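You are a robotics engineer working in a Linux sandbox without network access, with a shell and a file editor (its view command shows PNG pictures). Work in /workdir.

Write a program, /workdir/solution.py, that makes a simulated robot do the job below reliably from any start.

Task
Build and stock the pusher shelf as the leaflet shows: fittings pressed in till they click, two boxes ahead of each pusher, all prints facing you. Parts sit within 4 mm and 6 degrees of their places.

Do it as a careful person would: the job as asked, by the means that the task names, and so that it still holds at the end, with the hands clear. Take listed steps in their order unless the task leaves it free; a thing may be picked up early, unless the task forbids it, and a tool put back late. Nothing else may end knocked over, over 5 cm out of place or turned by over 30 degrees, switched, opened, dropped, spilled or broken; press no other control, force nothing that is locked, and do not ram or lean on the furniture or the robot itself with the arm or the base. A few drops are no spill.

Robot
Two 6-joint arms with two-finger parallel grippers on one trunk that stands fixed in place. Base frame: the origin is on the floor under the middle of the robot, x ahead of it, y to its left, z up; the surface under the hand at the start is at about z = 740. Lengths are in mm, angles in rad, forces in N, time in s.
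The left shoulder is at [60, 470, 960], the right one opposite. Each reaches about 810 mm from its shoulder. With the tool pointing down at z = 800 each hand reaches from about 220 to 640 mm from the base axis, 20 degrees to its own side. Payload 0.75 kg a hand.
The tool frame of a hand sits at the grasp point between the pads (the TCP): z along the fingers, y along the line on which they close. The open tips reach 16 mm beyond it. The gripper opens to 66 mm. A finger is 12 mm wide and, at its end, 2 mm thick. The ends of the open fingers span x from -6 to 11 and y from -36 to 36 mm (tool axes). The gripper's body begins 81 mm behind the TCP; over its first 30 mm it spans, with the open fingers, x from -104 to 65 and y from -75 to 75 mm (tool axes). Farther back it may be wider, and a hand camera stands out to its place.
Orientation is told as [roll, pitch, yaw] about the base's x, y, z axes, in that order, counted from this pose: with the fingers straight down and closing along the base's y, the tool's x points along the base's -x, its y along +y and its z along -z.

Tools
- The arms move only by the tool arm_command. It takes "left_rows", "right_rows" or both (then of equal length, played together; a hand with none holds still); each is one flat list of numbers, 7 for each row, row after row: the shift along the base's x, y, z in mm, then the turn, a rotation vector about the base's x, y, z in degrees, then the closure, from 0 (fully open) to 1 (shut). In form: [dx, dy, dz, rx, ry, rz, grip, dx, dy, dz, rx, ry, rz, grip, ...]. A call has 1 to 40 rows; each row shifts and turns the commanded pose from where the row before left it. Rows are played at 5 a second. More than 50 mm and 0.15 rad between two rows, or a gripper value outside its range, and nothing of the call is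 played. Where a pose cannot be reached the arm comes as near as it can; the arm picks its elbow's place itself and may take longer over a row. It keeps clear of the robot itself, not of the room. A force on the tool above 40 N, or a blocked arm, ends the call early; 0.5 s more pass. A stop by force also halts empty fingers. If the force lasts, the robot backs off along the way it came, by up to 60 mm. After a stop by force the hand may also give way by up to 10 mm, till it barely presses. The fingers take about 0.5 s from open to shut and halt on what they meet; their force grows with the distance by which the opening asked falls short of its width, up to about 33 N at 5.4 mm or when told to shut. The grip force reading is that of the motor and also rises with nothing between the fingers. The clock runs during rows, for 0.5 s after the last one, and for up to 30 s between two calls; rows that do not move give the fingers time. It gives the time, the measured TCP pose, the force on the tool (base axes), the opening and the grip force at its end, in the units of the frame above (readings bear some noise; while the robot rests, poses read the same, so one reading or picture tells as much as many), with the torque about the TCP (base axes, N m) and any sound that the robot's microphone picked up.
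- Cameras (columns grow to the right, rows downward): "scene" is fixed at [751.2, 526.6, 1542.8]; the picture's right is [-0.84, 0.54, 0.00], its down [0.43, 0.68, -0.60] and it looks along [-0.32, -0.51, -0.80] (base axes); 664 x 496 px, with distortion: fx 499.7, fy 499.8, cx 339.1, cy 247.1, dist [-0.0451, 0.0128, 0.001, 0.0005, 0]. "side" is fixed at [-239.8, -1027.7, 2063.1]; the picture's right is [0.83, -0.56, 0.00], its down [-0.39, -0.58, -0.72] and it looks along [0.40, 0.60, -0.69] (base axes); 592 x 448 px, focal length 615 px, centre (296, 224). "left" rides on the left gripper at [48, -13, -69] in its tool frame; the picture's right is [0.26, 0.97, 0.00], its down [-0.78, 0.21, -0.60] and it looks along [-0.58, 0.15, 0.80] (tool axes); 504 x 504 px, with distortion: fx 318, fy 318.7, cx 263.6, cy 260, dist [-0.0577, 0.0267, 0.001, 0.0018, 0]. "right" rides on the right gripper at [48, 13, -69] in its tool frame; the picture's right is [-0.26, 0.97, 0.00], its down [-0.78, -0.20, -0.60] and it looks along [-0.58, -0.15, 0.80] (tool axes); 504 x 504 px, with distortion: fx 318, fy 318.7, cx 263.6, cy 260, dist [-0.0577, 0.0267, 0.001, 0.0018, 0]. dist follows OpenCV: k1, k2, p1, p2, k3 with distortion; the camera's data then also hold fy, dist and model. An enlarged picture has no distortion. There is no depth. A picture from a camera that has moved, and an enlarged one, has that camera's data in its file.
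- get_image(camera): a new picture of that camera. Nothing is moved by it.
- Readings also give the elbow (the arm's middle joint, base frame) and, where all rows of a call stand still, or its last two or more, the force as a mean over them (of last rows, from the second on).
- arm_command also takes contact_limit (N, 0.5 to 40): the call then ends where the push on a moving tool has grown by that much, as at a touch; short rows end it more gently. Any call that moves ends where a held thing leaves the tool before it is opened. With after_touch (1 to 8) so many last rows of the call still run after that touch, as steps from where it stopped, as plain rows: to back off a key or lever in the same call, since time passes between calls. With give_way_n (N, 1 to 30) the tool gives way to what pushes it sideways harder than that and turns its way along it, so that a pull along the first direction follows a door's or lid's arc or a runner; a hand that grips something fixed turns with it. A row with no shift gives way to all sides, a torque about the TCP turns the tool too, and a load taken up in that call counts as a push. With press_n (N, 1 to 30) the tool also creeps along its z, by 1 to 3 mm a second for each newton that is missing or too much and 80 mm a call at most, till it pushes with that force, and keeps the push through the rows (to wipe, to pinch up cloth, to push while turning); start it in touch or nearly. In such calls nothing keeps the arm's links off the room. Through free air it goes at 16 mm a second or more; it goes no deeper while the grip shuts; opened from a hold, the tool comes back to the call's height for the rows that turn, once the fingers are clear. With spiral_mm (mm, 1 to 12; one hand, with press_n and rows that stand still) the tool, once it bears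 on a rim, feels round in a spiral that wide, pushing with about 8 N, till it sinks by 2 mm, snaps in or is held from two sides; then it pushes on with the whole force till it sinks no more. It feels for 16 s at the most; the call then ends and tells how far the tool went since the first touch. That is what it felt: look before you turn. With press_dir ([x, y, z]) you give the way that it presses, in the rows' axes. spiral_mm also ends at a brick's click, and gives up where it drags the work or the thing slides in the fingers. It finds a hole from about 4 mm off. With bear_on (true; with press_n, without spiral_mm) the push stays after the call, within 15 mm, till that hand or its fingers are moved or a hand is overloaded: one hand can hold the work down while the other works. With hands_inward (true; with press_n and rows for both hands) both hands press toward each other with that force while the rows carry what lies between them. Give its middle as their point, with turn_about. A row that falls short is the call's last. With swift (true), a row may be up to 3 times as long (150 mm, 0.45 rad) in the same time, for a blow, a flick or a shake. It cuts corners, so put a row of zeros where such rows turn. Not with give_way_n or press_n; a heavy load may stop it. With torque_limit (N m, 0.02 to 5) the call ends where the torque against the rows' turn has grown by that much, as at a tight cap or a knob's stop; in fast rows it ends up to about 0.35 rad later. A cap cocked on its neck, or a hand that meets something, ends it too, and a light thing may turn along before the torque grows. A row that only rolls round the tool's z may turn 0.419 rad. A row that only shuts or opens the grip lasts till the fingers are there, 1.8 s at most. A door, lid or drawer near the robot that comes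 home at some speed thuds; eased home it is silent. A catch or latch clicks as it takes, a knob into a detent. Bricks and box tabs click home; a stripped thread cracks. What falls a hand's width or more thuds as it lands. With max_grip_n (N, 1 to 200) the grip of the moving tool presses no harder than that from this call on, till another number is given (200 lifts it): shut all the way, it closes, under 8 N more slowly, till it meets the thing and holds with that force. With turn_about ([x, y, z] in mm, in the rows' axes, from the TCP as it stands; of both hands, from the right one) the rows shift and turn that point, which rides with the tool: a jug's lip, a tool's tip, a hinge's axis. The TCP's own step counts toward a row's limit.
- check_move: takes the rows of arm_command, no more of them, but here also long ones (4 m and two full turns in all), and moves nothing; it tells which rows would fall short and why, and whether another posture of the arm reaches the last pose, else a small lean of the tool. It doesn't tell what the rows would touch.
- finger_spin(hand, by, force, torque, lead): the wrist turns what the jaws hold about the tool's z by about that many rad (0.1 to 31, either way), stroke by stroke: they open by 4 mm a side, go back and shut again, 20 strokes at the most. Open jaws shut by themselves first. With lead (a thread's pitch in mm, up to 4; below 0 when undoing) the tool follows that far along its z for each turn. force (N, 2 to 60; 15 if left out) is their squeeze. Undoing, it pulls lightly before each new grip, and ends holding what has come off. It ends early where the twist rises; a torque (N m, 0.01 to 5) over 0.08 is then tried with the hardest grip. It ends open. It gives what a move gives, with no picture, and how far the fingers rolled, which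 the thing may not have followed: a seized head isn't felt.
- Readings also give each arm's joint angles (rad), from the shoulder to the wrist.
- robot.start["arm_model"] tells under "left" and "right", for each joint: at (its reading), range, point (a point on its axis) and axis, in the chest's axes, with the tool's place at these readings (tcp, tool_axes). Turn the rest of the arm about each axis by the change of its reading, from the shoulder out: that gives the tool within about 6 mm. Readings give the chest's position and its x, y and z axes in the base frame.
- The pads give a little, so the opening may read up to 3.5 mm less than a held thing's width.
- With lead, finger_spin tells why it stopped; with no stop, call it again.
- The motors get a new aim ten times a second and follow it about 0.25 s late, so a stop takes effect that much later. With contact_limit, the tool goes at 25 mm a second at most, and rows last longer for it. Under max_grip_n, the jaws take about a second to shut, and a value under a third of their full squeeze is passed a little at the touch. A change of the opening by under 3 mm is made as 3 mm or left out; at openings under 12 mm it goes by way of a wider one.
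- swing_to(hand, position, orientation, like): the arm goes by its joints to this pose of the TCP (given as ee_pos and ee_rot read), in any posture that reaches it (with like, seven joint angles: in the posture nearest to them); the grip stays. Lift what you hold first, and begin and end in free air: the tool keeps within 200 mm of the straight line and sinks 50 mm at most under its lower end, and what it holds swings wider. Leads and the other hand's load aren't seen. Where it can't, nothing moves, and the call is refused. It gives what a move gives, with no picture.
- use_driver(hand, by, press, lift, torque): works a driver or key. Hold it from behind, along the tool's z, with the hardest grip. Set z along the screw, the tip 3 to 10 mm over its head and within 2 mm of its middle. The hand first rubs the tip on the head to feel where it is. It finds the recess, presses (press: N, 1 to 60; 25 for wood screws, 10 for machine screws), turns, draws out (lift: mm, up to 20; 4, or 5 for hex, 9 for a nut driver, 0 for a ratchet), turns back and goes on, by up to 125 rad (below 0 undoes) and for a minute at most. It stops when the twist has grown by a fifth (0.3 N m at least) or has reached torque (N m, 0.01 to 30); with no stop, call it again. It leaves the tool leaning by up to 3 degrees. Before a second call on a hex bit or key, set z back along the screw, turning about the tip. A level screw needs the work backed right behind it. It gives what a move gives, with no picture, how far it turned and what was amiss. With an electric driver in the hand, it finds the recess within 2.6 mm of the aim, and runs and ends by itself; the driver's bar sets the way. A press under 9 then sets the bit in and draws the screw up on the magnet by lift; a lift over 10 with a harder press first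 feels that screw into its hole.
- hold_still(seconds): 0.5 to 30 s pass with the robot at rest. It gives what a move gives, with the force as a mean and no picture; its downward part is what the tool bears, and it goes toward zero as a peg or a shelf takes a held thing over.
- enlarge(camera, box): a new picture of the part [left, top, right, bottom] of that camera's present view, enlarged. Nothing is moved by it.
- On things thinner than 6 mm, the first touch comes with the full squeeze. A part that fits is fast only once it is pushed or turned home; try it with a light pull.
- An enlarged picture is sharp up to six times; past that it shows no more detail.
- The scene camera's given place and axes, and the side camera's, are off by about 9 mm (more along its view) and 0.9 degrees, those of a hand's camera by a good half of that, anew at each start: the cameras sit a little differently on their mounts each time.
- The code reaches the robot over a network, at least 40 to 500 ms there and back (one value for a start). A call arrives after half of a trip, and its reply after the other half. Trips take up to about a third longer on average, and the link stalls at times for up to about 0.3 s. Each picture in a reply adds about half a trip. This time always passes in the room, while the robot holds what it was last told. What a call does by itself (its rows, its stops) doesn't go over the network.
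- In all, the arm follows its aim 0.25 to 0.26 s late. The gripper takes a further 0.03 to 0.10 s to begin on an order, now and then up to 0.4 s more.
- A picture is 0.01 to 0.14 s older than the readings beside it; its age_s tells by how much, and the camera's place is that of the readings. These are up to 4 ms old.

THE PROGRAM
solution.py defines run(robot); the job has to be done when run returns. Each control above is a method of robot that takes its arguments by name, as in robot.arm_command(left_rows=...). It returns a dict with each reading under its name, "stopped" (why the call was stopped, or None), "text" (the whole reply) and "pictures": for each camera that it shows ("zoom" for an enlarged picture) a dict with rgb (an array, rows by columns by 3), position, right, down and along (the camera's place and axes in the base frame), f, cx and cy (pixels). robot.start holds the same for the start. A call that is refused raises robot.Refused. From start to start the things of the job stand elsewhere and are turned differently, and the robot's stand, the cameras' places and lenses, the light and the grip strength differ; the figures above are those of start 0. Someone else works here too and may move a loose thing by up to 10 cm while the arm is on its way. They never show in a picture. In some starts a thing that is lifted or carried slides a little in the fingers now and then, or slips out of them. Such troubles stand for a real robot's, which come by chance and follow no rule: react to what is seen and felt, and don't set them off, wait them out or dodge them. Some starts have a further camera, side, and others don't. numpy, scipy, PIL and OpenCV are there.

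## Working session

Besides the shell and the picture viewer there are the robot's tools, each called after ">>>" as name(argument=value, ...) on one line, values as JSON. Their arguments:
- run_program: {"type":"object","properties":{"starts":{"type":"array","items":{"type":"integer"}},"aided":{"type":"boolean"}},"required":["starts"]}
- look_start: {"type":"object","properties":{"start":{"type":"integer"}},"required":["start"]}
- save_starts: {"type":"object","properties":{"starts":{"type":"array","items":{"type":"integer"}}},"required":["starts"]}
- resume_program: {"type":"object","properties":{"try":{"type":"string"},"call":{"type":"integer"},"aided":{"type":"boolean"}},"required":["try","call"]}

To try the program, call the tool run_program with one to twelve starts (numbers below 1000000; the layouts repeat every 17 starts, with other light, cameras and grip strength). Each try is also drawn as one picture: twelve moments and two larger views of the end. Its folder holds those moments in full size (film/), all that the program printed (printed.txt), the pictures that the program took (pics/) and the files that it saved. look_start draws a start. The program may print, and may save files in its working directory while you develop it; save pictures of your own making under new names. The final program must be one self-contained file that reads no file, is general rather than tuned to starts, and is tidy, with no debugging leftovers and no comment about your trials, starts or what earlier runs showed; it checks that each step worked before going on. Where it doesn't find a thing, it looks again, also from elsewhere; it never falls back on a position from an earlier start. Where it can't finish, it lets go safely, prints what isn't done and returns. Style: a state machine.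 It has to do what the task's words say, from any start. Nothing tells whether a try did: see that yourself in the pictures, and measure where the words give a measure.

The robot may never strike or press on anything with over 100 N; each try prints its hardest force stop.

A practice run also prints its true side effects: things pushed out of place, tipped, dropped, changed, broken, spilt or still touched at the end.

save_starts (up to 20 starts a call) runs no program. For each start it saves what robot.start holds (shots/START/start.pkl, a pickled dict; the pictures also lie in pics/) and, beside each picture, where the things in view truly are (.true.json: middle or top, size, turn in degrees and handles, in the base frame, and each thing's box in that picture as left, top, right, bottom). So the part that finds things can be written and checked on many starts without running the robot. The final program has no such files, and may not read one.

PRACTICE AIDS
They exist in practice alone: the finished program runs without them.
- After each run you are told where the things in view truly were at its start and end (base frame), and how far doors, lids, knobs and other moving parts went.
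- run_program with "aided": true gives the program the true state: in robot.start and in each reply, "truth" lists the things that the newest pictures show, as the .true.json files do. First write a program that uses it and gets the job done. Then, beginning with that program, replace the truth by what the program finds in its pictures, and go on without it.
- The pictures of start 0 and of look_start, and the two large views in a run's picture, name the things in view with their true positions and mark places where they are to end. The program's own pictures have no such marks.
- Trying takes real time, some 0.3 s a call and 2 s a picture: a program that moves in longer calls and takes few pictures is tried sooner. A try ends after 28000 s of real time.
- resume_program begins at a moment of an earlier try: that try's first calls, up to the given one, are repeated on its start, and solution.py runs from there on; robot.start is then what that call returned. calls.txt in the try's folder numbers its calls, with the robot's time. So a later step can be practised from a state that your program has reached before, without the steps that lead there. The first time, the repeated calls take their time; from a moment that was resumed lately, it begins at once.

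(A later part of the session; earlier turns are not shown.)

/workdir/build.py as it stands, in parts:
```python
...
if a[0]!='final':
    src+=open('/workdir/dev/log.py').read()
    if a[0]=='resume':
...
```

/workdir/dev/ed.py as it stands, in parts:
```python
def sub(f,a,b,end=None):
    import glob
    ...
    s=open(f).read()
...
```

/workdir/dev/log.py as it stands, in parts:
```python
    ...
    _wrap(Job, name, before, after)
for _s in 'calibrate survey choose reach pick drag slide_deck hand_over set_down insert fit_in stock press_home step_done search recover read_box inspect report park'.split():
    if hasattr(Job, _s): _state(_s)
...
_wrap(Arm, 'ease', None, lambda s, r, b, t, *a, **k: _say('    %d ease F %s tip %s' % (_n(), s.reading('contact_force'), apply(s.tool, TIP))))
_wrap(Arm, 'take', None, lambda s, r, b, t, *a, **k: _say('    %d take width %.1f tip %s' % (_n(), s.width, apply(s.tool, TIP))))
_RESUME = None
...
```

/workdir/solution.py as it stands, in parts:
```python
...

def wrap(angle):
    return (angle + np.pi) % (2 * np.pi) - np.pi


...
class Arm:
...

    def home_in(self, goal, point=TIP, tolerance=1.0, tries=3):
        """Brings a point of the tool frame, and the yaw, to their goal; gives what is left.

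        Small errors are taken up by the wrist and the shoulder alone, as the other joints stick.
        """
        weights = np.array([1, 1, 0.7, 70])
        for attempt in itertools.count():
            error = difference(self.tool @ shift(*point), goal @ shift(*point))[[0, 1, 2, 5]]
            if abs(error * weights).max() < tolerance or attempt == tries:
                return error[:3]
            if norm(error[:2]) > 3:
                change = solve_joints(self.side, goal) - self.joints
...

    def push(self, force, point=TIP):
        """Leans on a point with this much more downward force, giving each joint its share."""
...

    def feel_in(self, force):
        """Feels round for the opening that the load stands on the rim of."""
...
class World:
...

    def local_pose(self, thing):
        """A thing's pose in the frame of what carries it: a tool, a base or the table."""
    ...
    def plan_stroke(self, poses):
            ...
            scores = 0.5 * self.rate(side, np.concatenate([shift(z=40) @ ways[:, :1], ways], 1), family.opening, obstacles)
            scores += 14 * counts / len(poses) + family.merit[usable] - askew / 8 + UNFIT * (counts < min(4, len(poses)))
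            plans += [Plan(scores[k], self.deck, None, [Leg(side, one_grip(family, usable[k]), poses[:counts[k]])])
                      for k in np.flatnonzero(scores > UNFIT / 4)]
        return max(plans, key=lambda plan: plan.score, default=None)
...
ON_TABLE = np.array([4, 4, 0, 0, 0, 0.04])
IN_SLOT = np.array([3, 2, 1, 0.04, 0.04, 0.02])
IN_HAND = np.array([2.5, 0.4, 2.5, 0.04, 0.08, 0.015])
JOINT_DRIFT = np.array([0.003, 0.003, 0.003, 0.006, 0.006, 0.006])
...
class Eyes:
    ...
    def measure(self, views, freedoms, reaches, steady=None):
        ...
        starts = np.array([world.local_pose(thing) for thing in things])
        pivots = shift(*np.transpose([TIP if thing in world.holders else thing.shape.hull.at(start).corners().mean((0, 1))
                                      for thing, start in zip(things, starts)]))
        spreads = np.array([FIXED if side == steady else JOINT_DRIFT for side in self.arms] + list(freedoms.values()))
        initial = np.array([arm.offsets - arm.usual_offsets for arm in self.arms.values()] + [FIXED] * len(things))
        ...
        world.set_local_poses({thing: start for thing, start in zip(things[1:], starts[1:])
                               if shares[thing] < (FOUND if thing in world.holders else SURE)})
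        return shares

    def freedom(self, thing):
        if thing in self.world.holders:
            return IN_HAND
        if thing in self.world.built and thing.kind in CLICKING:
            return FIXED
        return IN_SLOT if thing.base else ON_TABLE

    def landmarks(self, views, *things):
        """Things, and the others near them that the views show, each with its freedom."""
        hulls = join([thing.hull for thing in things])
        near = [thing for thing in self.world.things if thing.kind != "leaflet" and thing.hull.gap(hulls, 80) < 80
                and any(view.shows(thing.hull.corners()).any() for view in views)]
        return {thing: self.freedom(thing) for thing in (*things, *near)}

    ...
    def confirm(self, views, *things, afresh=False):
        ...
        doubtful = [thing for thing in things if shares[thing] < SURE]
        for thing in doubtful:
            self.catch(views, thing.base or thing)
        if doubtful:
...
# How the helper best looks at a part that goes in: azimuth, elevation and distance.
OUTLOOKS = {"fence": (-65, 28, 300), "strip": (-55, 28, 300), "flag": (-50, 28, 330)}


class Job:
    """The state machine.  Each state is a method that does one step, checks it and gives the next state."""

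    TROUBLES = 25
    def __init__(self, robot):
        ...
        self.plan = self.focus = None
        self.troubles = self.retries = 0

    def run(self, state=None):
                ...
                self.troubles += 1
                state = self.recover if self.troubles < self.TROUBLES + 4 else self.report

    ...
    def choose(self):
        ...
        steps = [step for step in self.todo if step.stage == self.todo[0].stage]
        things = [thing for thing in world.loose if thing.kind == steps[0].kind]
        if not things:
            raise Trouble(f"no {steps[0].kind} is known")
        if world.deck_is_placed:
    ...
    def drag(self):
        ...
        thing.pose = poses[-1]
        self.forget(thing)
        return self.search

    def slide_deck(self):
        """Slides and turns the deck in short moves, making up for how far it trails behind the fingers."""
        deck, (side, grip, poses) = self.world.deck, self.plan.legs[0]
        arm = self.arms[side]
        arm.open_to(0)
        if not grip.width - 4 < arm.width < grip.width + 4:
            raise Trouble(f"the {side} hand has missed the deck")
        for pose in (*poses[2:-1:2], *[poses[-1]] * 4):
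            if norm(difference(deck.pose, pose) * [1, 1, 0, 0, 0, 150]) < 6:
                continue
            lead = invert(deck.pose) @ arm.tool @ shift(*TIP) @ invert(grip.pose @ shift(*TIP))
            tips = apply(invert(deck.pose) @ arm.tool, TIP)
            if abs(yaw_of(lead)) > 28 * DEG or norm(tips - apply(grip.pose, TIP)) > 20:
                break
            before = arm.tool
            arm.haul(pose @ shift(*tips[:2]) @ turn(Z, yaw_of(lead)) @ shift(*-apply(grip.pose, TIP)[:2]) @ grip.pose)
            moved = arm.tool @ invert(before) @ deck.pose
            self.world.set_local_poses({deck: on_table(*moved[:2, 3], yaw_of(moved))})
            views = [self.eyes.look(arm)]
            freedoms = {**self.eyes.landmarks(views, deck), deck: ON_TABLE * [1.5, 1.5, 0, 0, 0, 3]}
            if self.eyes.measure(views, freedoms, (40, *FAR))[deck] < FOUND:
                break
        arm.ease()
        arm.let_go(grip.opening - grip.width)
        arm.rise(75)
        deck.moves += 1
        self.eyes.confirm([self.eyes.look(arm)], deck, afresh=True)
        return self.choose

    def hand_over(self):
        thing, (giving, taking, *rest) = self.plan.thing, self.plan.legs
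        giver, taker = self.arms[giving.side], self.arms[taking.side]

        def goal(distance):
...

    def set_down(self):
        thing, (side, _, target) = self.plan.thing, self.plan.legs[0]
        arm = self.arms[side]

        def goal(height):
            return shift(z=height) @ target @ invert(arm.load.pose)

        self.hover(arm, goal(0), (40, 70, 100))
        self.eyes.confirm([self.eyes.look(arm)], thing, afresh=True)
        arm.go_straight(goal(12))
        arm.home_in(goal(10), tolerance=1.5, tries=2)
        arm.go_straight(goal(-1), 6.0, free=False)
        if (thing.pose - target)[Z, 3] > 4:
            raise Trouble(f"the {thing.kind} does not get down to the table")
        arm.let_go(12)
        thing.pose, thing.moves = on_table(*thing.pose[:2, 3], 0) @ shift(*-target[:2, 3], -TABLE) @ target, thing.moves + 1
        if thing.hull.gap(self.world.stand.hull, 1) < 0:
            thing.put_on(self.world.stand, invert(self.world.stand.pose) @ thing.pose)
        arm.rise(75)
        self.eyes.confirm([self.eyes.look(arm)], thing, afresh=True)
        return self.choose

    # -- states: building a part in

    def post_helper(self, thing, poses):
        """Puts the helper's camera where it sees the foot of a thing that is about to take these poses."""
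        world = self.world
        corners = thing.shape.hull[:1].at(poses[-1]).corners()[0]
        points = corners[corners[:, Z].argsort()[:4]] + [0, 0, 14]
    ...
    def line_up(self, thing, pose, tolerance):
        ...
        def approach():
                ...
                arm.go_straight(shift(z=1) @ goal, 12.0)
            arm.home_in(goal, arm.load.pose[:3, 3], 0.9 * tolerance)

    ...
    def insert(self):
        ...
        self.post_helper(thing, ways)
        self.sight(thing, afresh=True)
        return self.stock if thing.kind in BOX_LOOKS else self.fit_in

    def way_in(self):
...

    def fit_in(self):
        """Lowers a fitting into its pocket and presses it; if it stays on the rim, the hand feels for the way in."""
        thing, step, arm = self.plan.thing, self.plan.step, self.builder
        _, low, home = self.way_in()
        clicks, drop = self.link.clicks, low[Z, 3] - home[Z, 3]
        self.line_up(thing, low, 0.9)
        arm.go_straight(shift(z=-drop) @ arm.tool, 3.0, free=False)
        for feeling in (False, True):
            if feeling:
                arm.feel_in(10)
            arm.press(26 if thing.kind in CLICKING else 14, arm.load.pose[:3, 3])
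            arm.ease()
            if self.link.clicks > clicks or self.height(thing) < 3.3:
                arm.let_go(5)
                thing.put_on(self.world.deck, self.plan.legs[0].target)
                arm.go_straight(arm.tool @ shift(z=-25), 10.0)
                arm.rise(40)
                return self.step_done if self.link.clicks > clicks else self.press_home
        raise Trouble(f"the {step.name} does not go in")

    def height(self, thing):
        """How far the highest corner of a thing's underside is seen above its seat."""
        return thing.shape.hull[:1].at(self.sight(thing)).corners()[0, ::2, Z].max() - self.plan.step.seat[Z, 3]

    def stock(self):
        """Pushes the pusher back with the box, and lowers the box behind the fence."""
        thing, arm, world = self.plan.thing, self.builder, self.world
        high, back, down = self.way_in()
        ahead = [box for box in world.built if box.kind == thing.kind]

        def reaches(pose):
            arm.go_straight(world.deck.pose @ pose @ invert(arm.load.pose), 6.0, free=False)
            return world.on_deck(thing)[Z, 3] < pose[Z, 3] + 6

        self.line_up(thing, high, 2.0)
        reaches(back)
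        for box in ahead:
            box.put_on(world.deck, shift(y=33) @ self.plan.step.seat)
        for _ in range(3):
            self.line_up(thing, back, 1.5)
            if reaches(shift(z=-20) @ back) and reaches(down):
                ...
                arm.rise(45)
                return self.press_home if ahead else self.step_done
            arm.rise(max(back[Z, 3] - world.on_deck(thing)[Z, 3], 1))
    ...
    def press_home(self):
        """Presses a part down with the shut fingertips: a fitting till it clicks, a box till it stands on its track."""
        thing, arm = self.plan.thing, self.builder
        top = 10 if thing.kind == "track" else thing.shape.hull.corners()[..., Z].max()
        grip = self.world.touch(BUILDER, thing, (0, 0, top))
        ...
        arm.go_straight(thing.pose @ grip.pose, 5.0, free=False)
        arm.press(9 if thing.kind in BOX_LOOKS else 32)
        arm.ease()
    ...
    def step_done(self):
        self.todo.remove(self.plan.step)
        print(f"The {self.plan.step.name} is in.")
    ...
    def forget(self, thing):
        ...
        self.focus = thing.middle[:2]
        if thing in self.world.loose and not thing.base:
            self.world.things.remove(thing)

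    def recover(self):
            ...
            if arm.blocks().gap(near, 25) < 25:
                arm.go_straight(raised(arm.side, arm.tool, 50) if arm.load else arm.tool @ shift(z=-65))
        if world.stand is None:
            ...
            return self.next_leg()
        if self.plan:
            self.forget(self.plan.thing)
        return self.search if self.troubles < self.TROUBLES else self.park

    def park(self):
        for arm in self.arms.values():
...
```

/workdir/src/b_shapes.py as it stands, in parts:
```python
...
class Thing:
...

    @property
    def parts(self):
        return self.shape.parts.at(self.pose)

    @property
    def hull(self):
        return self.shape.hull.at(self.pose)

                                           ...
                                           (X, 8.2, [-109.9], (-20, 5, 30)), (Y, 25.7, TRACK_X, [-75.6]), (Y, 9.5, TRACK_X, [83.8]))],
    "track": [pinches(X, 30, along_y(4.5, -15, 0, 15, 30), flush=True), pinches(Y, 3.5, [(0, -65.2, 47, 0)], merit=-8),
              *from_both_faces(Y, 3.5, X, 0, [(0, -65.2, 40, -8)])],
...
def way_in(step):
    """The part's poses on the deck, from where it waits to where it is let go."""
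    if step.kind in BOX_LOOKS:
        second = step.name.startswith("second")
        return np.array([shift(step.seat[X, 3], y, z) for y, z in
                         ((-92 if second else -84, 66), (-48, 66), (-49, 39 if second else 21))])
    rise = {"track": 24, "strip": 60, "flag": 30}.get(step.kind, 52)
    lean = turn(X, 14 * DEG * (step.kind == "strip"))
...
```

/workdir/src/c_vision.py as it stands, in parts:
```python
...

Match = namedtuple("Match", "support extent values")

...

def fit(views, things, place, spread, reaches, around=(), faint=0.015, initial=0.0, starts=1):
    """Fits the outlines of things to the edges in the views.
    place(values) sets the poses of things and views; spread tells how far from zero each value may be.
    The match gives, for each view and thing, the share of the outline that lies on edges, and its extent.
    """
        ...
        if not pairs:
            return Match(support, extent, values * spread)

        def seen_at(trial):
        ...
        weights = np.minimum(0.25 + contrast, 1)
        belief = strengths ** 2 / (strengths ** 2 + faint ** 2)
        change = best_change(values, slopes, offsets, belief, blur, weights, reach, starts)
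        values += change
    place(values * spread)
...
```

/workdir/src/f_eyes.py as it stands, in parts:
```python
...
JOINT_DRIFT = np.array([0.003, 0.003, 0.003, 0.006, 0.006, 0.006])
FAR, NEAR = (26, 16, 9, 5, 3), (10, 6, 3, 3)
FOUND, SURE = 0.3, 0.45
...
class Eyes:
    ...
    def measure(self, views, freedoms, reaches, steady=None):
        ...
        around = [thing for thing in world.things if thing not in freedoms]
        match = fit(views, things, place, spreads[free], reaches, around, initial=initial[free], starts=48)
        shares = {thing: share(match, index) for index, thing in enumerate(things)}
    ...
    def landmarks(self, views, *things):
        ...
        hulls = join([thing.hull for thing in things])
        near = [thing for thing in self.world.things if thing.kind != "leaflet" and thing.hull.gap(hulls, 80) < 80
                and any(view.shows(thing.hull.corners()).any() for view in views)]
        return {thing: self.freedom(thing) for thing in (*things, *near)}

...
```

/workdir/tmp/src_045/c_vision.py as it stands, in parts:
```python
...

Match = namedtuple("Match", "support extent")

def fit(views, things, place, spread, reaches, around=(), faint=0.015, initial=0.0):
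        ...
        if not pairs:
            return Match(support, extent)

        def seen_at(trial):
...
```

```bash
cd /workdir && export OMP_NUM_THREADS=1 OPENBLAS_NUM_THREADS=1 && cat > tmp/e.py <<'E'
exec(open('dev/ed.py').read())
sub('c','"support extent values"','"support extent"')
sub('c','            return Match(support, extent, values * spread)','            return Match(support, extent)')
sub('c','    return Match(support, extent, values * spread)\n','    return Match(support, extent)\n')
sub('c','initial=0.0, starts=1):','initial=0.0, thorough=False):')
sub('c','''    The match gives, for each view''','''    A thorough fit tries many starts, and asks of an edge that it be about as strong as expected.
    The match gives, for each view''')
sub('c','''        belief = strengths ** 2 / (strengths ** 2 + faint ** 2)
        change = best_change(values, slopes, offsets, belief, blur, weights, reach, starts)
''','''        belief, strict = (strengths ** 2 / (strengths ** 2 + least ** 2) for least in (faint, np.maximum(faint, 0.12 * contrast[:, None])))
        change = best_change(values, slopes, offsets, strict if thorough else belief, blur, weights, reach, 48 if thorough else 1)
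''')
sub('f','starts=48)','thorough=True)')
sub('f','FAR, NEAR = (26, 16, 9, 5, 3), (10, 6, 3, 3)','FAR, NEAR = (26, 16, 9, 5, 3), (18, 12, 12, 8, 5, 3, 3)')
sub('f','''        near = [thing for thing in self.world.things if thing.kind != "leaflet" and thing.hull.gap(hulls, 80) < 80
                and any(view.shows(thing.hull.corners()).any() for view in views)]
''','''        near = [thing for thing in self.world.things if thing.kind != "leaflet" and not (thing.base and thing.kind in BOX_LOOKS)
                and thing.hull.gap(hulls, 80) < 80 and any(view.shows(thing.hull.corners()).any() for view in views)]
''')
E
python3 tmp/e.py; cat > tmp/t.py <<'E'
exec(open('/workdir/dev/lib.py').read())
np.set_printoptions(precision=1)
S=[d for d in all_sights(*sys.argv[2:]) if d['state']=='fit_in' and d['kind'] in sys.argv[1]]
for d in S:
    job,V,T=load_sight(d);w=job.world;t=T[-1];tg=job.plan.legs[-1].target
    a=difference(tg,w.on_deck(t))
    if a[2]>(7 if t.kind=='track' else 12): continue
    sh=job.eyes.measure(V,job.eyes.landmarks(V,*T),NEAR)
    print(d['run'][-2:],d['n'],job.plan.step.name[:8],difference(tg,w.on_deck(t))*[1,1,1,57,57,57],t.shape.hull[:1].at(w.on_deck(t)).corners()[0,::2,Z]-tg[2,3],'tip %.1f'%(apply(job.builder.tool,TIP)[2]-740),'F%.0f'%d['rd']['right_contact_force'][2],int(100*sh[t]))
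E
(python3 tmp/t.py track start1. > tmp/o1 & python3 tmp/t.py track,fence,flag start2 start6 >tmp/o2; wait); cat tmp/o1 tmp/o2
```

```text
t1 239 right tr [ 0.   0.6  2.9  0.6 -0.1  0. ] [2.2 3.7 2.2 3.7] tip 17.1 F1 68
t1 247 right tr [-0.4 -0.6  3.1  1.5  0.5 -0.1] [1.4 5.  1.1 4.7] tip 17.1 F9 69
t1 259 right tr [-0.3  0.9  6.3  0.2  0.2  0.2] [6.1 6.7 6.  6.6] tip 20.8 F-3 73
t1 268 right tr [ 0.2 -0.5  3.3  0.8  0.4  0.1] [2.3 4.4 2.1 4.2] tip 17.6 F2 71
t1 276 right tr [-0.3 -0.1  3.1  1.2  0.9  0.3] [1.9 4.9 1.4 4.4] tip 17.3 F11 71
t1 287 right tr [ 0.5 -1.6  6.5 -0.   0.5 -0.1] [6.6 6.5 6.4 6.3] tip 20.8 F-3 68
t1 299 right tr [-0.3  0.4  3.4 -0.2  0.8 -0.2] [3.8 3.4 3.4 3. ] tip 17.4 F1 66
t1 307 right tr [ 0.1 -0.6  3.8  1.6  2.7  0.1] [2.5 6.5 1.1 5.1] tip 17.8 F7 70
t1 355 right tr [ 1.  -2.4  4.6  1.3 -0.9 -1.4] [2.7 6.  3.2 6.5] tip 19.1 F4 70
t1 363 right tr [ 0.4 -3.7  4.   2.3 -0.1 -0.2] [1.1 6.9 1.2 6.9] tip 18.0 F12 68
t1 382 right tr [-0.4  0.   4.   1.3  0.2 -0. ] [2.4 5.6 2.3 5.5] tip 17.9 F0 68
t1 391 right tr [-0.8 -0.4  3.8  2.1  2.5  0.9] [1.8 7.1 0.5 5.8] tip 17.4 F5 67
t1 413 right tr [ 0.7 -0.3  4.5  0.4  0.4  0.1] [4.1 5.1 3.9 5. ] tip 18.4 F1 68
t1 421 right tr [-0.8  0.3  3.9  2.1  2.2  1. ] [1.8 7.1 0.6 5.9] tip 17.4 F10 66
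t1 456 right tr [-0.4 -0.1  2.7  0.3 -0.   0.1] [2.3 3.1 2.3 3.1] tip 16.8 F4 69
t1 497 middle t [ 0.4 -0.1  1.9  0.8 -0.3  0.1] [0.8 2.8 1.  3. ] tip 17.4 F1 68
t1 542 left tra [ 0.4 -0.3  1.2  0.9 -0.6  0.2] [-0.1  2.2  0.2  2.5] tip 59.2 F1 69
t2 209 right tr [ 0.2 -0.2  4.5 -0.  -0.3  0.1] [4.4 4.4 4.6 4.6] tip 19.7 F1 73
t2 221 right tr [ 0.2  0.   2.5  1.4 -0.6 -0.2] [0.6 4.1 0.9 4.4] tip 17.3 F-0 73
t2 230 right tr [ 0.5 -0.7  3.8  1.6  1.5 -0.1] [2.2 6.1 1.5 5.3] tip 18.2 F6 73
t2 240 right tr [ 1.3 -0.9  6.4 -0.4  0.   0.5] [6.8 5.9 6.8 5.9] tip 20.9 F-2 74
t2 251 right tr [0.2 0.1 3.1 0.6 0.7 0.2] [2.5 4.  2.1 3.6] tip 17.7 F4 73
t2 260 right tr [-0.2 -0.1  2.6  0.1  0.3 -0.1] [2.6 2.8 2.5 2.6] tip 17.2 F5 72
t2 305 middle t [-0.   0.3  2.3  0.2  0.5  0.3] [2.1 2.6 1.9 2.4] tip 18.2 F1 74
t2 348 left tra [-0.2 -0.7  2.8 -0.1  2.4 -0.2] [3.5 3.3 2.3 2.1] tip 61.7 F-2 70
t2 355 left tra [-0.3  8.4  1.6  0.3  2.   0.3] [1.8 2.5 0.7 1.5] tip 59.3 F8 62
t2 626 fence [3.1 0.9 5.3 0.5 3.5 0.5] [10.8 10.8 -0.2 -0.2] tip 49.7 F2 68
t2 1045 flag [-0.1  0.1  8.  -1.2  1.1 -1.2] [8.2 8.  7.9 7.7] tip 30.3 F0 54
t6 190 middle t [ 0.1  0.1  6.3  0.5 -0.5 -0.1] [5.5 6.8 5.8 7.1] tip 23.9 F-3 75
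t6 217 left tra [ 0.4  0.7  6.4 -0.4  0.4  0.1] [7.  6.  6.8 5.8] tip 24.5 F-3 72
t6 226 left tra [-0.  -0.5  1.4  0.8 -0.4  0.2] [0.3 2.2 0.6 2.5] tip 19.6 F-1 71
t6 465 fence [-4.8  0.4  5.6  1.2  3.3 -0.2] [10.8 10.9  0.3  0.4] tip 50.9 F-1 61
t6 473 fence [-15.1   0.3   6.2   3.1   3.6  -0.1] [11.7 12.   0.4  0.6] tip 50.4 F7 69
```

```bash
cd /workdir && export OMP_NUM_THREADS=1 OPENBLAS_NUM_THREADS=1 && python3 dev/brief.py 045_start6 432 466 2 | cut -c1-250 | grep -o "^ *[0-9]* measure\|hand.*\|.*take.*" | paste -sd' ' | fold -w 250; cat > tmp/t.py <<'E'
exec(open('/workdir/dev/lib.py').read())
S={(d['run'][-1],d['n']):d for d in all_sights('start6','start2')}
rows=[]
for key in (('6',456),('2',615)):
    job,V,T=load_sight(S[key]);w=job.world;job.eyes.measure(V,job.eyes.landmarks(V,*T),NEAR);ar=[u for u in w.things if u not in T]
    print(difference(job.plan.legs[-1].target,w.on_deck(T[1]))*[1,1,1,57,57,57],job.builder.load.pose[:3,3])
    rows.append(np.hstack([cv2.resize(overlay(V[1],x,2,ar+[T[0]]),(700,700),interpolation=cv2.INTER_AREA)[100:560] for x in ([],T[1:])]))
cv2.imwrite('tmp/a.png',np.vstack(rows))
E
python3 tmp/t.py
```

```text
   440 measure  444:pick 445 take width 2.9 tip [334.3 116 785.8]    456 measure hand [-7.3 -0.5 -0.8 -0.8 0.8 -0.2] 0.3s S[-0.4 -1.1 15 0.9 0.1 0.5] h1[-0.1 -0.1 -0.6] P9@50.6 P16@50.6 P21@50.7 P2    465 measure hand [-5.3 -0.4 0.6 -0.8 1.5 0.1] 0.3
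s S[-3.9 0.3 2.3 1.3 1 -0.1]
[ 0.5 -1.1 18.1  0.6 -0.1  0.5] [-18.8   0.1  50.2]
[-3.8 -1.  14.2  0.5 -0.3 -0.2] [ 9.2  0.2 56.2]
```

View /workdir/tmp/a.png

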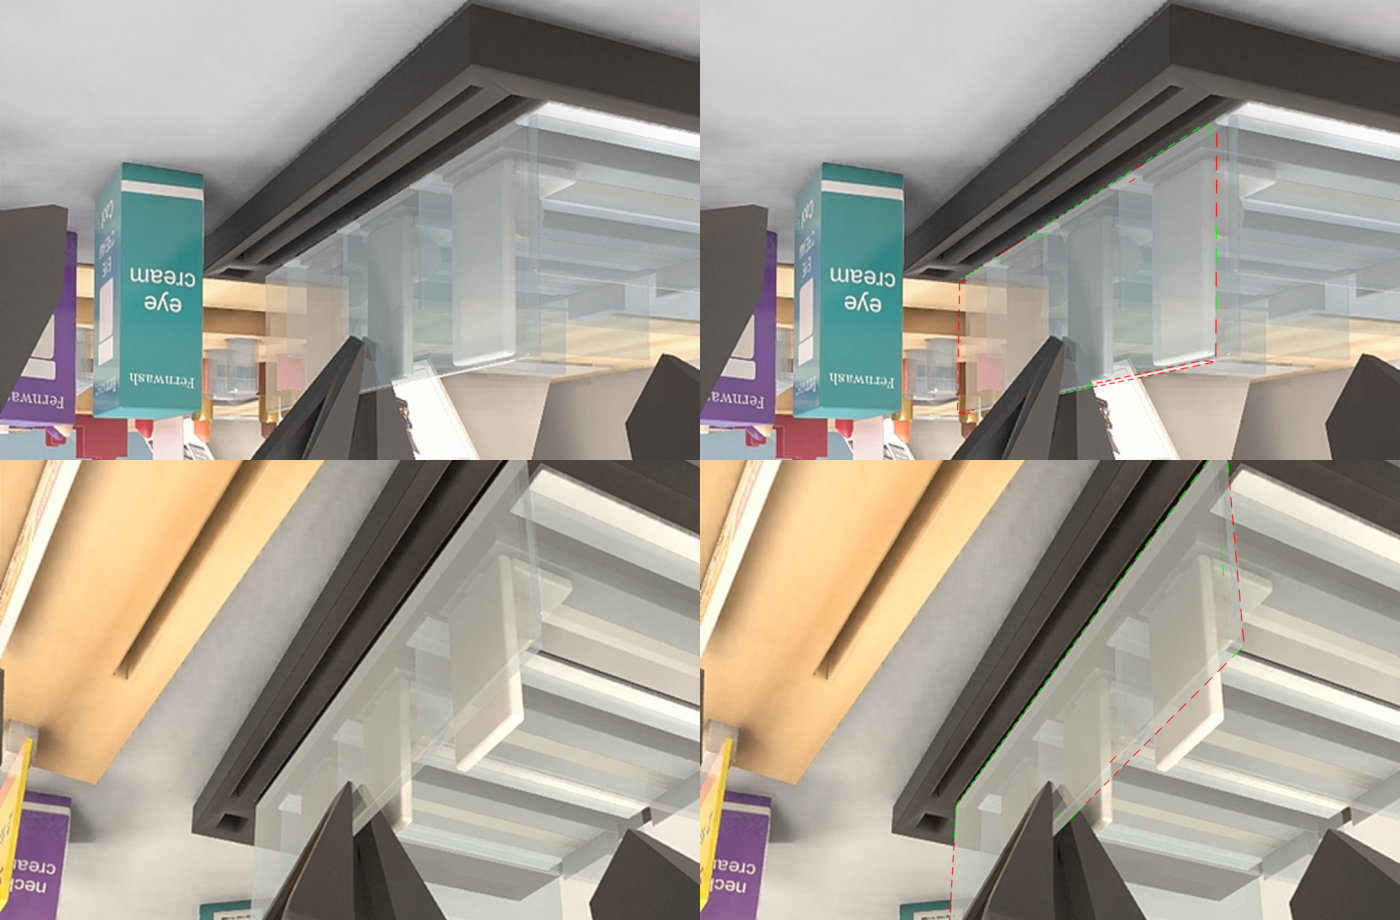

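```bash
cd /workdir && export OMP_NUM_THREADS=1 OPENBLAS_NUM_THREADS=1 && cat > tmp/t.py <<'E'
exec(open('/workdir/dev/lib.py').read())
np.set_printoptions(precision=1)
S=[d for d in all_sights() if d['state']=='reach' and d['kind'] in IN_STAND]
for d in S:
    job,V,T=load_sight(d);w=job.world;t=T[-1]
    if not t.base: continue
    a=difference(IN_STAND[t.kind],t.seat)*[1,1,1,57,57,57]
    job.eyes.confirm(V,*T,**d['kw'])
    print(d['run'][-2:],d['n'],t.kind,a,'->',difference(IN_STAND[t.kind],t.seat)*[1,1,1,57,57,57])
for d in all_sights():
    if d['kind']=='fence' and d['state']!='reach':
        job,V,T=load_sight(d);L=job.builder.load;print(d['run'][-2:],d['n'],d['state'],'tips in fence frame',apply(invert(L.pose),TIP))
E
python3 tmp/t.py
```

```text
13 120 strip [0. 0. 0. 0. 0. 0.] -> [ 1.6 -0.5 -0.2  1.2 -1.   0.2]
13 123 strip [ 1.6 -0.9 -0.1  0.7 -1.1  0.1] -> [ 1.6 -1.7 -0.1  2.1 -1.  -0.1]
t2 595 fence [ 0.4  1.2 -0.7 -0.3 -1.1  0.2] -> [ 0.8 -0.4 -0.6 -0.9 -1.1  0.2]
t2 598 fence [ 0.9  1.7 -0.7 -1.2 -1.8 -1.5] -> [ 1.9 -0.4 -0.5 -1.4 -1.5 -0. ]
t2 914 strip [-5.   1.8 -0.   2.2  1.4 -0.8] -> [-5.1 -0.7  0.   3.2  1.7 -0.2]
t2 917 strip [-0.3  0.6 -0.3  2.9 -1.5  0. ] -> [-0.1 -0.1 -0.2  3.2 -0.7 -0.3]
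t2 1025 flag [ 0.3 -1.9 -0.   0.4  0.4  2.4] -> [-0.1 -1.   0.1 -0.6  1.1  1.2]
t2 1028 flag [-0.8 -1.2 -0.  -0.7  1.9  1. ] -> [ 1.  -2.1 -0.1 -2.4 -0.9 -0. ]
t4 126 strip [ 0.7 -1.4 -0.1 -0.  -2.1 -0. ] -> [ 0.5 -2.3  0.3 -2.3 -2.1  0.1]
t4 129 strip [-0.4 -0.9  0.1 -0.4 -1.5 -0. ] -> [-0.6 -1.3 -0.  -0.7 -1.   0.1]
t6 437 fence [0. 0. 0. 0. 0. 0.] -> [ 0.8  0.   0.1 -2.1  0.2  0. ]
t6 440 fence [ 3.9  1.1  0.3  0.9 -0.6 -0. ] -> [ 2.2 -0.7  0.1 -1.   0.4  0. ]
t6 803 strip [-1.6 -1.1  0.1  0.8  1.   0.3] -> [-2.6 -2.   0.4 -1.7  1.3 -0. ]
t6 806 strip [-2.6 -0.6  0.4  0.3  1.3 -0. ] -> [-2.8 -0.8  0.1  0.2  1.5 -0.1]
t6 917 strip [-1.2 -1.3 -0.1 -0.1  0.4  0. ] -> [-1.7 -1.9 -0.1 -1.   0.2  0.1]
t6 920 strip [-1.6 -1.3 -0.1 -0.1  0.3  0.1] -> [-2.  -1.6 -0.3 -0.5  0.4  0. ]
t6 1008 flag [-2.7 -0.7  3.   0.5 -0.5 -0.6] -> [ 0.1 -0.8  2.9  0.1  1.4 -0. ]
t6 1011 flag [ 0.6 -0.4  3.1  0.5  0.9  0.1] -> [ 4.  -0.9  4.2 -1.3 -4.2 -1.1]
t2 606 insert tips in fence frame [ 0.2  0.  41.6]
t2 612 fit_in tips in fence frame [-0.5 -0.3 39.8]
t2 615 fit_in tips in fence frame [ 0.3 -0.3 40.7]
t2 626 fit_in tips in fence frame [ 0.5 -0.3 40.8]
t6 450 insert tips in fence frame [-1.4  0.  41.5]
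t6 456 fit_in tips in fence frame [-6.6  0.5 42.7]
t6 465 fit_in tips in fence frame [-7.1  0.5 43. ]
t6 473 fit_in tips in fence frame [-4.7  0.4 43.5]
t6 478 insert tips in fence frame [-2.   0.3 41.5]
t6 484 fit_in tips in fence frame [ 1.2  1.6 38. ]
t6 490 fit_in tips in fence frame [ 3.5  1.  36.8]
t6 496 fit_in tips in fence frame [ 3.   0.9 36. ]
```

```bash
cd /workdir && sed -n '/^def best_views/,$p' src/c_vision.py
```

```text
def best_views(views, thing, count=4):
    """The views that show most of a thing, from nearest."""
    corners = thing.hull.corners().reshape(-1, 3)
    merit = np.array([view.shows(corners).mean() ** 2 / norm(corners.mean(0) - view.pose[:3, 3]) for view in views])
    return [views[i] for i in np.argsort(-merit)[:count] if merit[i] > 0]


def likeness(views, thing):
    """How well the light and dark of a thing, and the green tint of a clear one, agree with the views."""
    sums, tints = np.zeros(3), []
    for view in views:
        corners = view.project(thing.hull.corners().reshape(-1, 3))
        cell = max(1.0, 1.5 * view.focal[0] / norm(thing.pose[:3, 3] - view.pose[:3, 3]))
        low = np.maximum(corners.min(0) - 8 * cell, 0)
        high = np.maximum(np.minimum(corners.max(0) + 8 * cell, view.free.shape[::-1]), low + 2 * cell)
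        pixels = np.dstack(np.meshgrid(*(np.arange(a, b, cell) for a, b in zip(low, high))))
        _, drawn = (thing.parts + TABLE_TOP).trace(view.pose[:3, 3], view.rays(pixels.reshape(-1, 2)))
        seen, free = (cv2.remap(image, pixels.astype(np.float32), None, cv2.INTER_LINEAR) for image in (view.image, view.free))
        inside = np.zeros_like(free)
        cv2.fillConvexPoly(inside, cv2.convexHull(((corners - low) / cell).astype(np.int32)), 1)
        inside = (cv2.dilate(inside, np.ones((7, 7))) & cv2.erode(free, np.ones((5, 5)))) > 0
        drawn, seen = np.log(drawn.reshape(seen.shape)), np.log(seen + 20)
        tinted, greenness = (drawn @ [-2, 1, 1] > 0.03) & (thing.parts.looks[-1, 3] < 1), seen @ [-2, 1, 1]
        if min((inside & tinted).sum(), (inside & ~tinted).sum()) > 100:
            tints.append(np.median(greenness[inside & tinted]) - np.median(greenness[inside & ~tinted]))
        drawn, seen = (np.tanh(8 * (cv2.GaussianBlur(image, (0, 0), 0.8) - cv2.GaussianBlur(image, (0, 0), 3)))[inside]
                       for image in (drawn, seen))
        sums += [(drawn * seen).sum(), (drawn * drawn).sum(), (seen * seen).sum()]
    return sums[0] / np.sqrt((sums[1] + 5) * (sums[2] + 5)) + 8 * np.clip(tints or 0, -0.05, 0.05).mean()


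def merit_of(views, thing, reaches=(7, 4, 3)):
    """Fits a thing to its best views, and tells how likely it is to be there."""
    views = best_views(views, thing)
    return share(settle(views, thing, reaches=reaches)) * (0.5 + likeness(views, thing))


def turned_about(thing):
    """The same thing the other way round, with its main block in the same place."""
    pivot = shift(*thing.parts.poses[0, :3, 3])
    return Thing(thing.kind, pivot @ turn(Z, np.pi) @ invert(pivot) @ thing.pose)


def candidates(chart, kind, rests, count):
    """Fitted guesses at where things of a kind lie, each with its merit."""
    things = [Thing(kind, pose) for rest in rests for pose in chart.search(kind, rest, count)]
    if kind not in (*BOX_LOOKS, "stand"):
        things += [turned_about(thing) for thing in things]
    return [(merit_of(chart.views, thing), thing) for thing in things]


def polished(views, thing):
    """The best fit among the poses that a long thing is easily mistaken in."""
    rivals = [Thing(thing.kind, thing.pose @ shift(*(slide * thing.shape.length))) for slide in (0, -10, 10, -22, 22)]
    best = max(rivals, key=lambda rival: merit_of(views, rival))
    return max((best, turned_about(best)), key=lambda rival: merit_of(views, rival))


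def read_prints(views, box, around):
    """Turns the pose of a box so that the jar is upright on its front; tells how sure that is."""
    x, z = np.meshgrid(np.arange(-21, 22, 2.0), np.arange(3, 80, 2.0))
    prints = {-1: (abs(x) < 12) & (z > 35) & (z < 64), 1: (abs(x) < 15) & (z > 6) & (z < 34)}
    scene = join([thing.parts for thing in (box, *around)])
    poses = [box.pose @ shift(z=41) @ flip @ shift(z=-41) for flip in (np.eye(4), *(turn(k, np.pi) for k in (X, Y, Z)))]
    scores = 0.25 * np.array([pose[Z, Z] > 0.9 for pose in poses])
    for view, (k, pose), face in itertools.product(views, enumerate(poses), prints):
        points = apply(pose, np.dstack([x, np.full_like(x, 14.0 * face), z]))
        rays = (points - view.pose[:3, 3]).reshape(-1, 3)
        facing = -face * unit(rays.mean(0)) @ pose[:3, Y]
        if facing > 0.15:
            seen = view.shows(points).ravel() & ((scene + view.others).trace(view.pose[:3, 3], unit(rays))[0] > norm(rays) - 2)
            if seen.mean() > 0.6:
                whiteness = view.colours(points).min(-1).ravel()[seen]
                agreement = np.nan_to_num(np.corrcoef(whiteness, prints[face].ravel()[seen])[0, 1])
                scores[k] += agreement * seen.mean() ** 2 * min(1.0, 700 * facing / norm(rays.mean(0)))
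    box.pose = poses[scores.argmax()]
    return scores.max() - np.sort(scores)[-2]
```

```bash
cd /workdir && export OMP_NUM_THREADS=1 OPENBLAS_NUM_THREADS=1 && cat > tmp/e.py <<'E'
exec(open('dev/ed.py').read())
# ---- shapes
sub('b','along_y(4.5, -15, 0, 15, 30)','along_y(5.2, -15, 0, 15, 30)')
sub('b','''    rise = {"track": 24, "strip": 60''','''    rim = DECK_TOP - step.seat[Z, 3]
    if step.kind == "strip":
        return np.array([shift(0, y, z) @ step.seat @ turn(X, 14 * DEG) for y, z in ((-2, 60), (-2, rim + 3), (0, 0))])
    return np.array([shift(z=z) @ step.seat for z in ({"track": 24, "flag": 30}.get(step.kind, 52), rim + 3, 0)])
''',end='@@') if 0 else None
s=open('src/b_shapes.py').read();i=s.index('    rise = {"track": 24, "strip": 60')
s=s[:i]+'''    rim = DECK_TOP - step.seat[Z, 3]
    if step.kind == "strip":
        return np.array([shift(0, y, z) @ step.seat @ turn(X, 14 * DEG) for y, z in ((-2, 60), (-2, rim + 3), (0, 0))])
    return np.array([shift(z=z) @ step.seat for z in ({"track": 24, "flag": 30}.get(step.kind, 52), rim + 3, 0)])
'''
s=s.replace('''    """The part's poses on the deck, from where it waits to where it is let go."""''','''    """The part's poses on the deck, from where it waits to where it is let go.

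    The strip leans forward, so that the rear finger clears the fence and the boxes.
    """''')
open('src/b_shapes.py','w').write(s)
# ---- arm
sub('d','''    def home_in(self, goal, point=TIP, tolerance=1.0, tries=3):''','''    def home_in(self, goal, point=TIP, tolerance=1.0, tries=3, height_weight=0.7):''')
sub('d','''        Small errors are taken up by the wrist and the shoulder alone, as the other joints stick.
        """
        weights = np.array([1, 1, 0.7, 70])
        for attempt in itertools.count():
            error = difference(self.tool @ shift(*point), goal @ shift(*point))[[0, 1, 2, 5]]
            if abs(error * weights).max() < tolerance or attempt == tries:
                return error[:3]
''','''        Small errors are taken up by the wrist and the shoulder alone, as the other joints stick.  Where the
        tool bears on something, it goes no lower.
        """
        weights, wanted_place = np.array([1, 1, height_weight, 70]), apply(goal, point)
        for attempt in itertools.count():
            if self.is_bearing:
                goal = shift(z=max((apply(self.tool, point) - apply(goal, point))[Z], 0)) @ goal
            error = difference(self.tool @ shift(*point), goal @ shift(*point))[[0, 1, 2, 5]]
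            if abs(error * weights).max() < tolerance or attempt == tries:
                if self.is_bearing:
                    self.ease()
                return wanted_place - apply(self.tool, point)
''')
sub('d','''    @property
    def holding(self):''','''    @property
    def is_bearing(self):
        return self.reading("contact_force")[Z] > 9

    @property
    def holding(self):''')
sub('d','''    def push(self, force, point=TIP):''','''    def back_off(self):
        """Draws an empty hand back along its fingers, and lifts a full one, as far as the joints allow."""
        ways = ((0, 50), (25, 40)) if self.load else ((65, 0), (40, 30), (0, 60))
        goals = [raised(self.side, self.tool @ shift(z=-back), height) for back, height in ways]
        self.go_straight(max(goals, key=lambda goal: min(joint_room(solve_joints(self.side, goal)), -0.05)))

    def push(self, force, point=TIP):''')
sub('d','''    def feel_in(self, force):''','''    def take_weight(self):
        """Pulls up till the tips rise, and from then on counts that pull as sag; gives it, to be counted back."""
        floor = apply(self.tool, TIP)[Z]
        for _ in range(5):
            if apply(self.tool, TIP)[Z] < floor + 2:
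                self.push(-4)
        burden = self.lead - np.clip(self.lead, -self.PLAY, self.PLAY)
        self.aim = self.aim - burden
        return burden

    def feel_in(self, force):''')
# ---- eyes
sub('f','IN_SLOT = np.array([3, 2, 1, 0.04, 0.04, 0.02])\nIN_HAND = np.array([2.5, 0.4, 2.5, 0.04, 0.08, 0.015])',
 'IN_SLOT = np.array([1.5, 1.5, 1, 0.04, 0.015, 0.015])\nON_DECK = np.array([2.5, 2.5, 2.5, 0.08, 0.04, 0.03])')
sub('f','''        pivots = shift(*np.transpose([TIP if thing in world.holders else thing.shape.hull.at(start).corners().mean((0, 1))
                                      for thing, start in zip(things, starts)]))
''','''        pivots = np.array([make_pose(start[:3, :3], TIP) if thing in world.holders
                           else shift(*thing.shape.hull.at(start).corners().mean((0, 1))) for thing, start in zip(things, starts)])
''')
sub('f','(FOUND if thing in world.holders else SURE)','(FOUND if thing in world.holders or thing.base else SURE)')
sub('f','''    def freedom(self, thing):''','''    def freedom(self, thing):
        """How far a thing may have shifted and turned; the ends of the clear fence are too faint to tell its slide."""
        world = self.world
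        if thing in world.holders:
            _, closing, along = abs(world.local_pose(thing)[:3, :3])
            return np.append((2.5 - 2.1 * closing) * [thing.kind != "fence", 1, 1], 0.04 + 0.04 * closing - 0.025 * along)
        if thing.base is world.stand:
            return IN_SLOT
        return ON_DECK if thing in world.aboard else ON_TABLE

''',end='    def landmarks')
sub('f','''        return {thing: self.freedom(thing) for thing in (*things, *near)}''','''        return {thing: FIXED if thing.base and thing not in things else self.freedom(thing) for thing in (*things, *near)}''')
sub('f','''        for thing in doubtful:
            self.catch(views, thing.base or thing)''','''        for thing in dict.fromkeys(thing.base or thing for thing in doubtful):
            self.catch(views, thing)''')
# ---- plan
sub('e','''    def local_pose(self, thing):''','''    @property
    def aboard(self):
        """The parts that are on the deck, in their seats or not."""
        return self.built + [thing for thing in self.loose if not thing.base and thing.hull.gap(self.deck.hull, 5) < 5
                             and thing.hull.corners()[..., Z].min() > TABLE + 3]

    def local_pose(self, thing):''')
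sub('e','''            scores += 14 * counts / len(poses) + family.merit[usable] - askew / 8 + UNFIT * (counts < min(4, len(poses)))
''','''            scores += 14 * counts / len(poses) + family.merit[usable] - askew / 8 + UNFIT * (counts < min(4, len(poses)))
            scores += self.random.normal(0, 0.3 * min(self.deck.moves, 5), len(scores))
''')
# ---- job
sub('g','''"flag": (-50, 28, 330)}
''','''"flag": (-50, 28, 330)}
# How high over its seat a fitting may be let go, and how hard a part is pressed in the fingers and under them.
ENTERED = {"track": 4.7, "divider": 3.3, "fence": 6, "strip": 8, "flag": 5}
PRESS_HELD = {"track": 8, "divider": 26, "fence": 26, "strip": 12, "flag": 26}
PRESS_FREE = {**dict.fromkeys(CLICKING, 32), "strip": 12, **dict.fromkeys(BOX_LOOKS, 9)}
''')
sub('g','self.troubles = self.retries = 0','self.troubles = self.retries = self.presses = 0')
sub('g','''                state = self.recover if self.troubles < self.TROUBLES + 4 else self.report''',
'''                state = self.recover if self.troubles < self.TROUBLES + 4 else self.report if state == self.give_up else self.give_up''')
sub('g','''        things = [thing for thing in world.loose if thing.kind == steps[0].kind]
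''','''        things = [thing for thing in world.loose if thing.kind == steps[0].kind]
        things = [thing for thing in things if thing in world.aboard] or things
''')
sub('g','''    def slide_deck(self):''','''    def slide_deck(self):
        """Takes the deck's weight, and slides and turns it in short moves, making up for how far it trails."""
        world, deck, (side, grip, poses) = self.world, self.world.deck, self.plan.legs[0]
        arm, gripped = self.arms[side], apply(grip.pose, TIP)
        deck.moves += 1
        arm.open_to(0)
        if not grip.width - 4 < arm.width < grip.width + 4:
            raise Trouble(f"the {side} hand has missed the deck")
        floor = apply(arm.tool, TIP)[Z]
        burden = arm.take_weight()
        for pose in (*poses[2:-1:2], *[poses[-1]] * 4):
            if norm(difference(deck.pose, pose) * [1, 1, 0, 0, 0, 150]) < 6:
                continue
            lead = yaw_of(invert(deck.pose) @ arm.tool @ invert(grip.pose))
            tips = apply(invert(deck.pose) @ arm.tool, TIP)
            if abs(lead) > 28 * DEG or norm(tips - gripped) > 20:
                break
            before = arm.tool
            arm.go_straight(pose @ shift(*tips[:2], floor + 3) @ turn(Z, lead) @ shift(*-gripped - (0, 0, TABLE)) @ grip.pose, 10.0)
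            world.set_local_poses({deck: flattened(arm.tool @ invert(before) @ deck.pose)})
            views = [self.eyes.look(arm)]
            found = self.eyes.measure(views, {**self.eyes.landmarks(views, deck), deck: BORNE}, (40, *FAR))[deck]
            world.set_local_poses({deck: flattened(deck.pose)})
            if found < FOUND:
                break
        arm.aim = arm.aim + burden
        arm.go_straight(shift(z=floor - apply(arm.tool, TIP)[Z]) @ arm.tool, 6.0, free=False)
        arm.let_go(grip.opening - grip.width)
        arm.rise(75)
        self.eyes.confirm([self.eyes.look(arm)], deck, afresh=True)
        return self.choose

''',end='    def hand_over')
sub('f','ON_DECK = np','BORNE = np.array([6, 6, 3, 0.02, 0.02, 0.12])\nON_DECK = np')
sub('a','def wrap(angle):','''def flattened(pose):
    return on_table(*pose[:2, 3], yaw_of(pose))


def wrap(angle):''')
sub('g','''    def set_down(self):''','''    def set_down(self):
        """Puts the held thing on a free place, or back into the stand."""
        world, thing, (side, _, target) = self.world, self.plan.thing, self.plan.legs[0]
        arm = self.arms[side]
        slot = invert(world.stand.pose) @ target if thing.shape.hull.at(target).gap(world.stand.hull, 1) < 0 else None

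        def goal(height):
            return shift(z=height) @ (target if slot is None else world.stand.pose @ slot) @ invert(arm.load.pose)

        self.hover(arm, goal(0), (40, 70, 100))
        if slot is not None:
            views = [self.eyes.look(arm)]
            self.eyes.measure(views, self.eyes.landmarks(views, world.stand), NEAR)
        arm.go_straight(goal(15))
        arm.home_in(goal(14), tolerance=2.5 if slot is None else 1.0)
        arm.go_straight(goal(-1), 6.0, free=False)
        if (arm.tool - goal(0))[Z, 3] > 8 and self.retries < 5:
            raise Trouble(f"the {thing.kind} does not get down")
        arm.ease()
        arm.let_go(12)
        thing.pose, thing.moves = shift(*(thing.pose - target)[:2, 3]) @ target, thing.moves + 1
        if slot is not None:
            thing.put_on(world.stand, slot)
        arm.rise(75)
        self.eyes.confirm([self.eyes.look(arm)], thing, afresh=True)
        return self.choose

''',end='    # -- states: building a part in')
sub('g','0.9 * tolerance)','0.9 * tolerance, 6, 0.4)')
sub('g','''        self.sight(thing, afresh=True)
        return self.stock''','''        self.sight(thing, afresh=True)
        self.presses = 0
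        return self.stock''')
sub('g','''    def fit_in(self):''','''    def fit_in(self):
        """Lowers a fitting into its pocket and presses it.

        If one end stays on the rim, it is drawn toward the other end; if all of it does, the hand feels for the way in.
        """
        thing, step, arm, deck = self.plan.thing, self.plan.step, self.builder, self.world.deck
        _, low, home = self.way_in()
        clicks, rim = self.link.clicks, DECK_TOP - step.seat[Z, 3]
        self.line_up(thing, low, 0.9)
        arm.go_straight(shift(*deck.pose[:3, :3] @ (home - low)[:3, 3]) @ arm.tool, 3.0, free=False)
        for attempt in range(3):
            arm.press(PRESS_HELD[thing.kind], arm.load.pose[:3, 3])
            arm.ease()
            if self.link.clicks > clicks:
                self.release(self.plan.legs[0].target)
                return self.step_done
            seen = self.sight(thing)
            half = thing.shape.length * thing.shape.hull.halves[0] * (thing.kind != "flag")
            ends = apply(seen, [-half, half])
            heights = ends[:, Z] - step.seat[Z, 3]
            if (heights.mean() if thing.kind == "track" else heights.max()) < ENTERED[thing.kind]:
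                self.release(between(seen, self.plan.legs[0].target, 2)[1])
                return self.press_home if thing.kind in CLICKING else self.check
            if attempt < 2 and heights.min() < rim - 2.5:
                toward = deck.pose[:3, :3] @ unit((ends[heights.argmin()] - ends[heights.argmax()]) * [1, 1, 0])
                arm.push(5)
                arm.haul(shift(*8 * toward) @ arm.tool)
            elif attempt == 0:
                arm.feel_in(10)
            else:
                break
        raise Trouble(f"the {step.name} does not go in")

    def release(self, seat):
        """Lets go of a fitting and draws back; the leaning strip is first nudged upright, so that it drops home."""
        thing, arm, deck = self.plan.thing, self.builder, self.world.deck
        arm.let_go(5)
        thing.put_on(deck, seat)
        if thing.kind == "strip":
            arm.go_straight(shift(*3 * deck.pose[:3, Y]) @ arm.tool, 4.0, free=False)
        arm.go_straight(arm.tool @ shift(z=-25), 10.0)
        arm.rise(40)

''',end='    def stock(self)')
sub('g','return self.press_home if ahead else self.step_done','return self.press_home if ahead else self.check')
sub('g','''        """Presses a part down with the shut fingertips: a fitting till it clicks, a box till it stands on its track."""
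        thing, arm = self.plan.thing, self.builder
''','''        """Presses a part down with the shut fingertips: till it clicks, or till it stands in its seat."""
        thing, arm = self.plan.thing, self.builder
        self.presses += 1
''')
sub('g','''        arm.press(9 if thing.kind in BOX_LOOKS else 32)''','''        arm.press(PRESS_FREE[thing.kind])
        arm.ease()
        arm.rise(60)
        thing.put_on(self.world.deck, between(thing.seat, self.plan.legs[0].target, 2)[1])
        return self.step_done if self.link.clicks > clicks else self.check

    def check(self):
        """Looks at a part that was let go without a click: it is in its seat, is pressed again or is taken up anew."""
        thing, target = self.plan.thing, self.plan.legs[0].target
        self.post_helper(thing, thing.pose[None])
        error = abs(difference(target, self.sight(thing)))
        is_near = error[:2].max() < 3.8 and norm(error[3:]) < 20 * DEG
        height = 0.7 if thing.kind in CLICKING else 2.5
        if is_near and error[Z] < height and norm(error[3:]) < 5.5 * DEG and (thing.kind not in CLICKING or self.presses > 1):
            return self.step_done
        if is_near and self.presses < 3:
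            return self.press_home
        print(f"The {self.plan.step.name} is not in its seat.")
        self.troubles += 1
        thing.base = None
        return self.choose

    def step_done(self):
        if self.plan.thing.kind in CLICKING:
            self.plan.thing.put_on(self.world.deck, self.plan.legs[0].target)
''',end='        self.todo.remove')
sub('g','''        if thing in self.world.loose and not thing.base:
            self.world.things.remove(thing)''','''        if thing is not self.world.deck and thing.base is not self.world.stand:
            self.world.things.remove(thing)''')
sub('g','''                arm.go_straight(raised(arm.side, arm.tool, 50) if arm.load else arm.tool @ shift(z=-65))''','''                arm.back_off()''')
sub('g','''        if self.plan:
            self.forget(self.plan.thing)
''','''        if self.plan:
            self.forget(self.plan.thing)
        self.plan = None
''')
sub('g','''        self.forget(thing)
        return self.search
''','''        self.forget(thing)
        self.plan = None
        return self.search
''')
sub('g','''    def park(self):''','''    def give_up(self):
        """Lowers what is still held till it rests on something, and lets go."""
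        for thing, arm in self.world.holders.items():
            arm.send([(0, 0, -10, 0, 0, 0)] * int((thing.hull.corners()[..., Z].min() - TABLE) / 10 + 2), contact_limit=6)
            arm.let_go(12)
            arm.back_off()
        return self.report

    def park(self):''')
s=open('dev/log.py').read()
s=s.replace("press_home step_done","press_home check give_up step_done")
s=s.replace("_wrap(Arm, 'take', None","_wrap(Arm, 'take_weight', None, lambda s, r, b, t, *a, **k: _say('    %d take_weight %s' % (_n(), r * 1e3)))\n_wrap(Arm, 'take', None")
open('dev/log.py','w').write(s)
E
python3 tmp/e.py && ./build.py final && python3 -c "import ast;ast.parse(open('solution.py').read())" && grep -n "IN_HAND" src/*.py dev/*.py | cut -c1-100
```

```text
dev/bench.py:23:        w.set_local_poses({w.deck:w.deck.pose@twist(g.normal(0,[1.5,1.5,0,0,0,.008])
```

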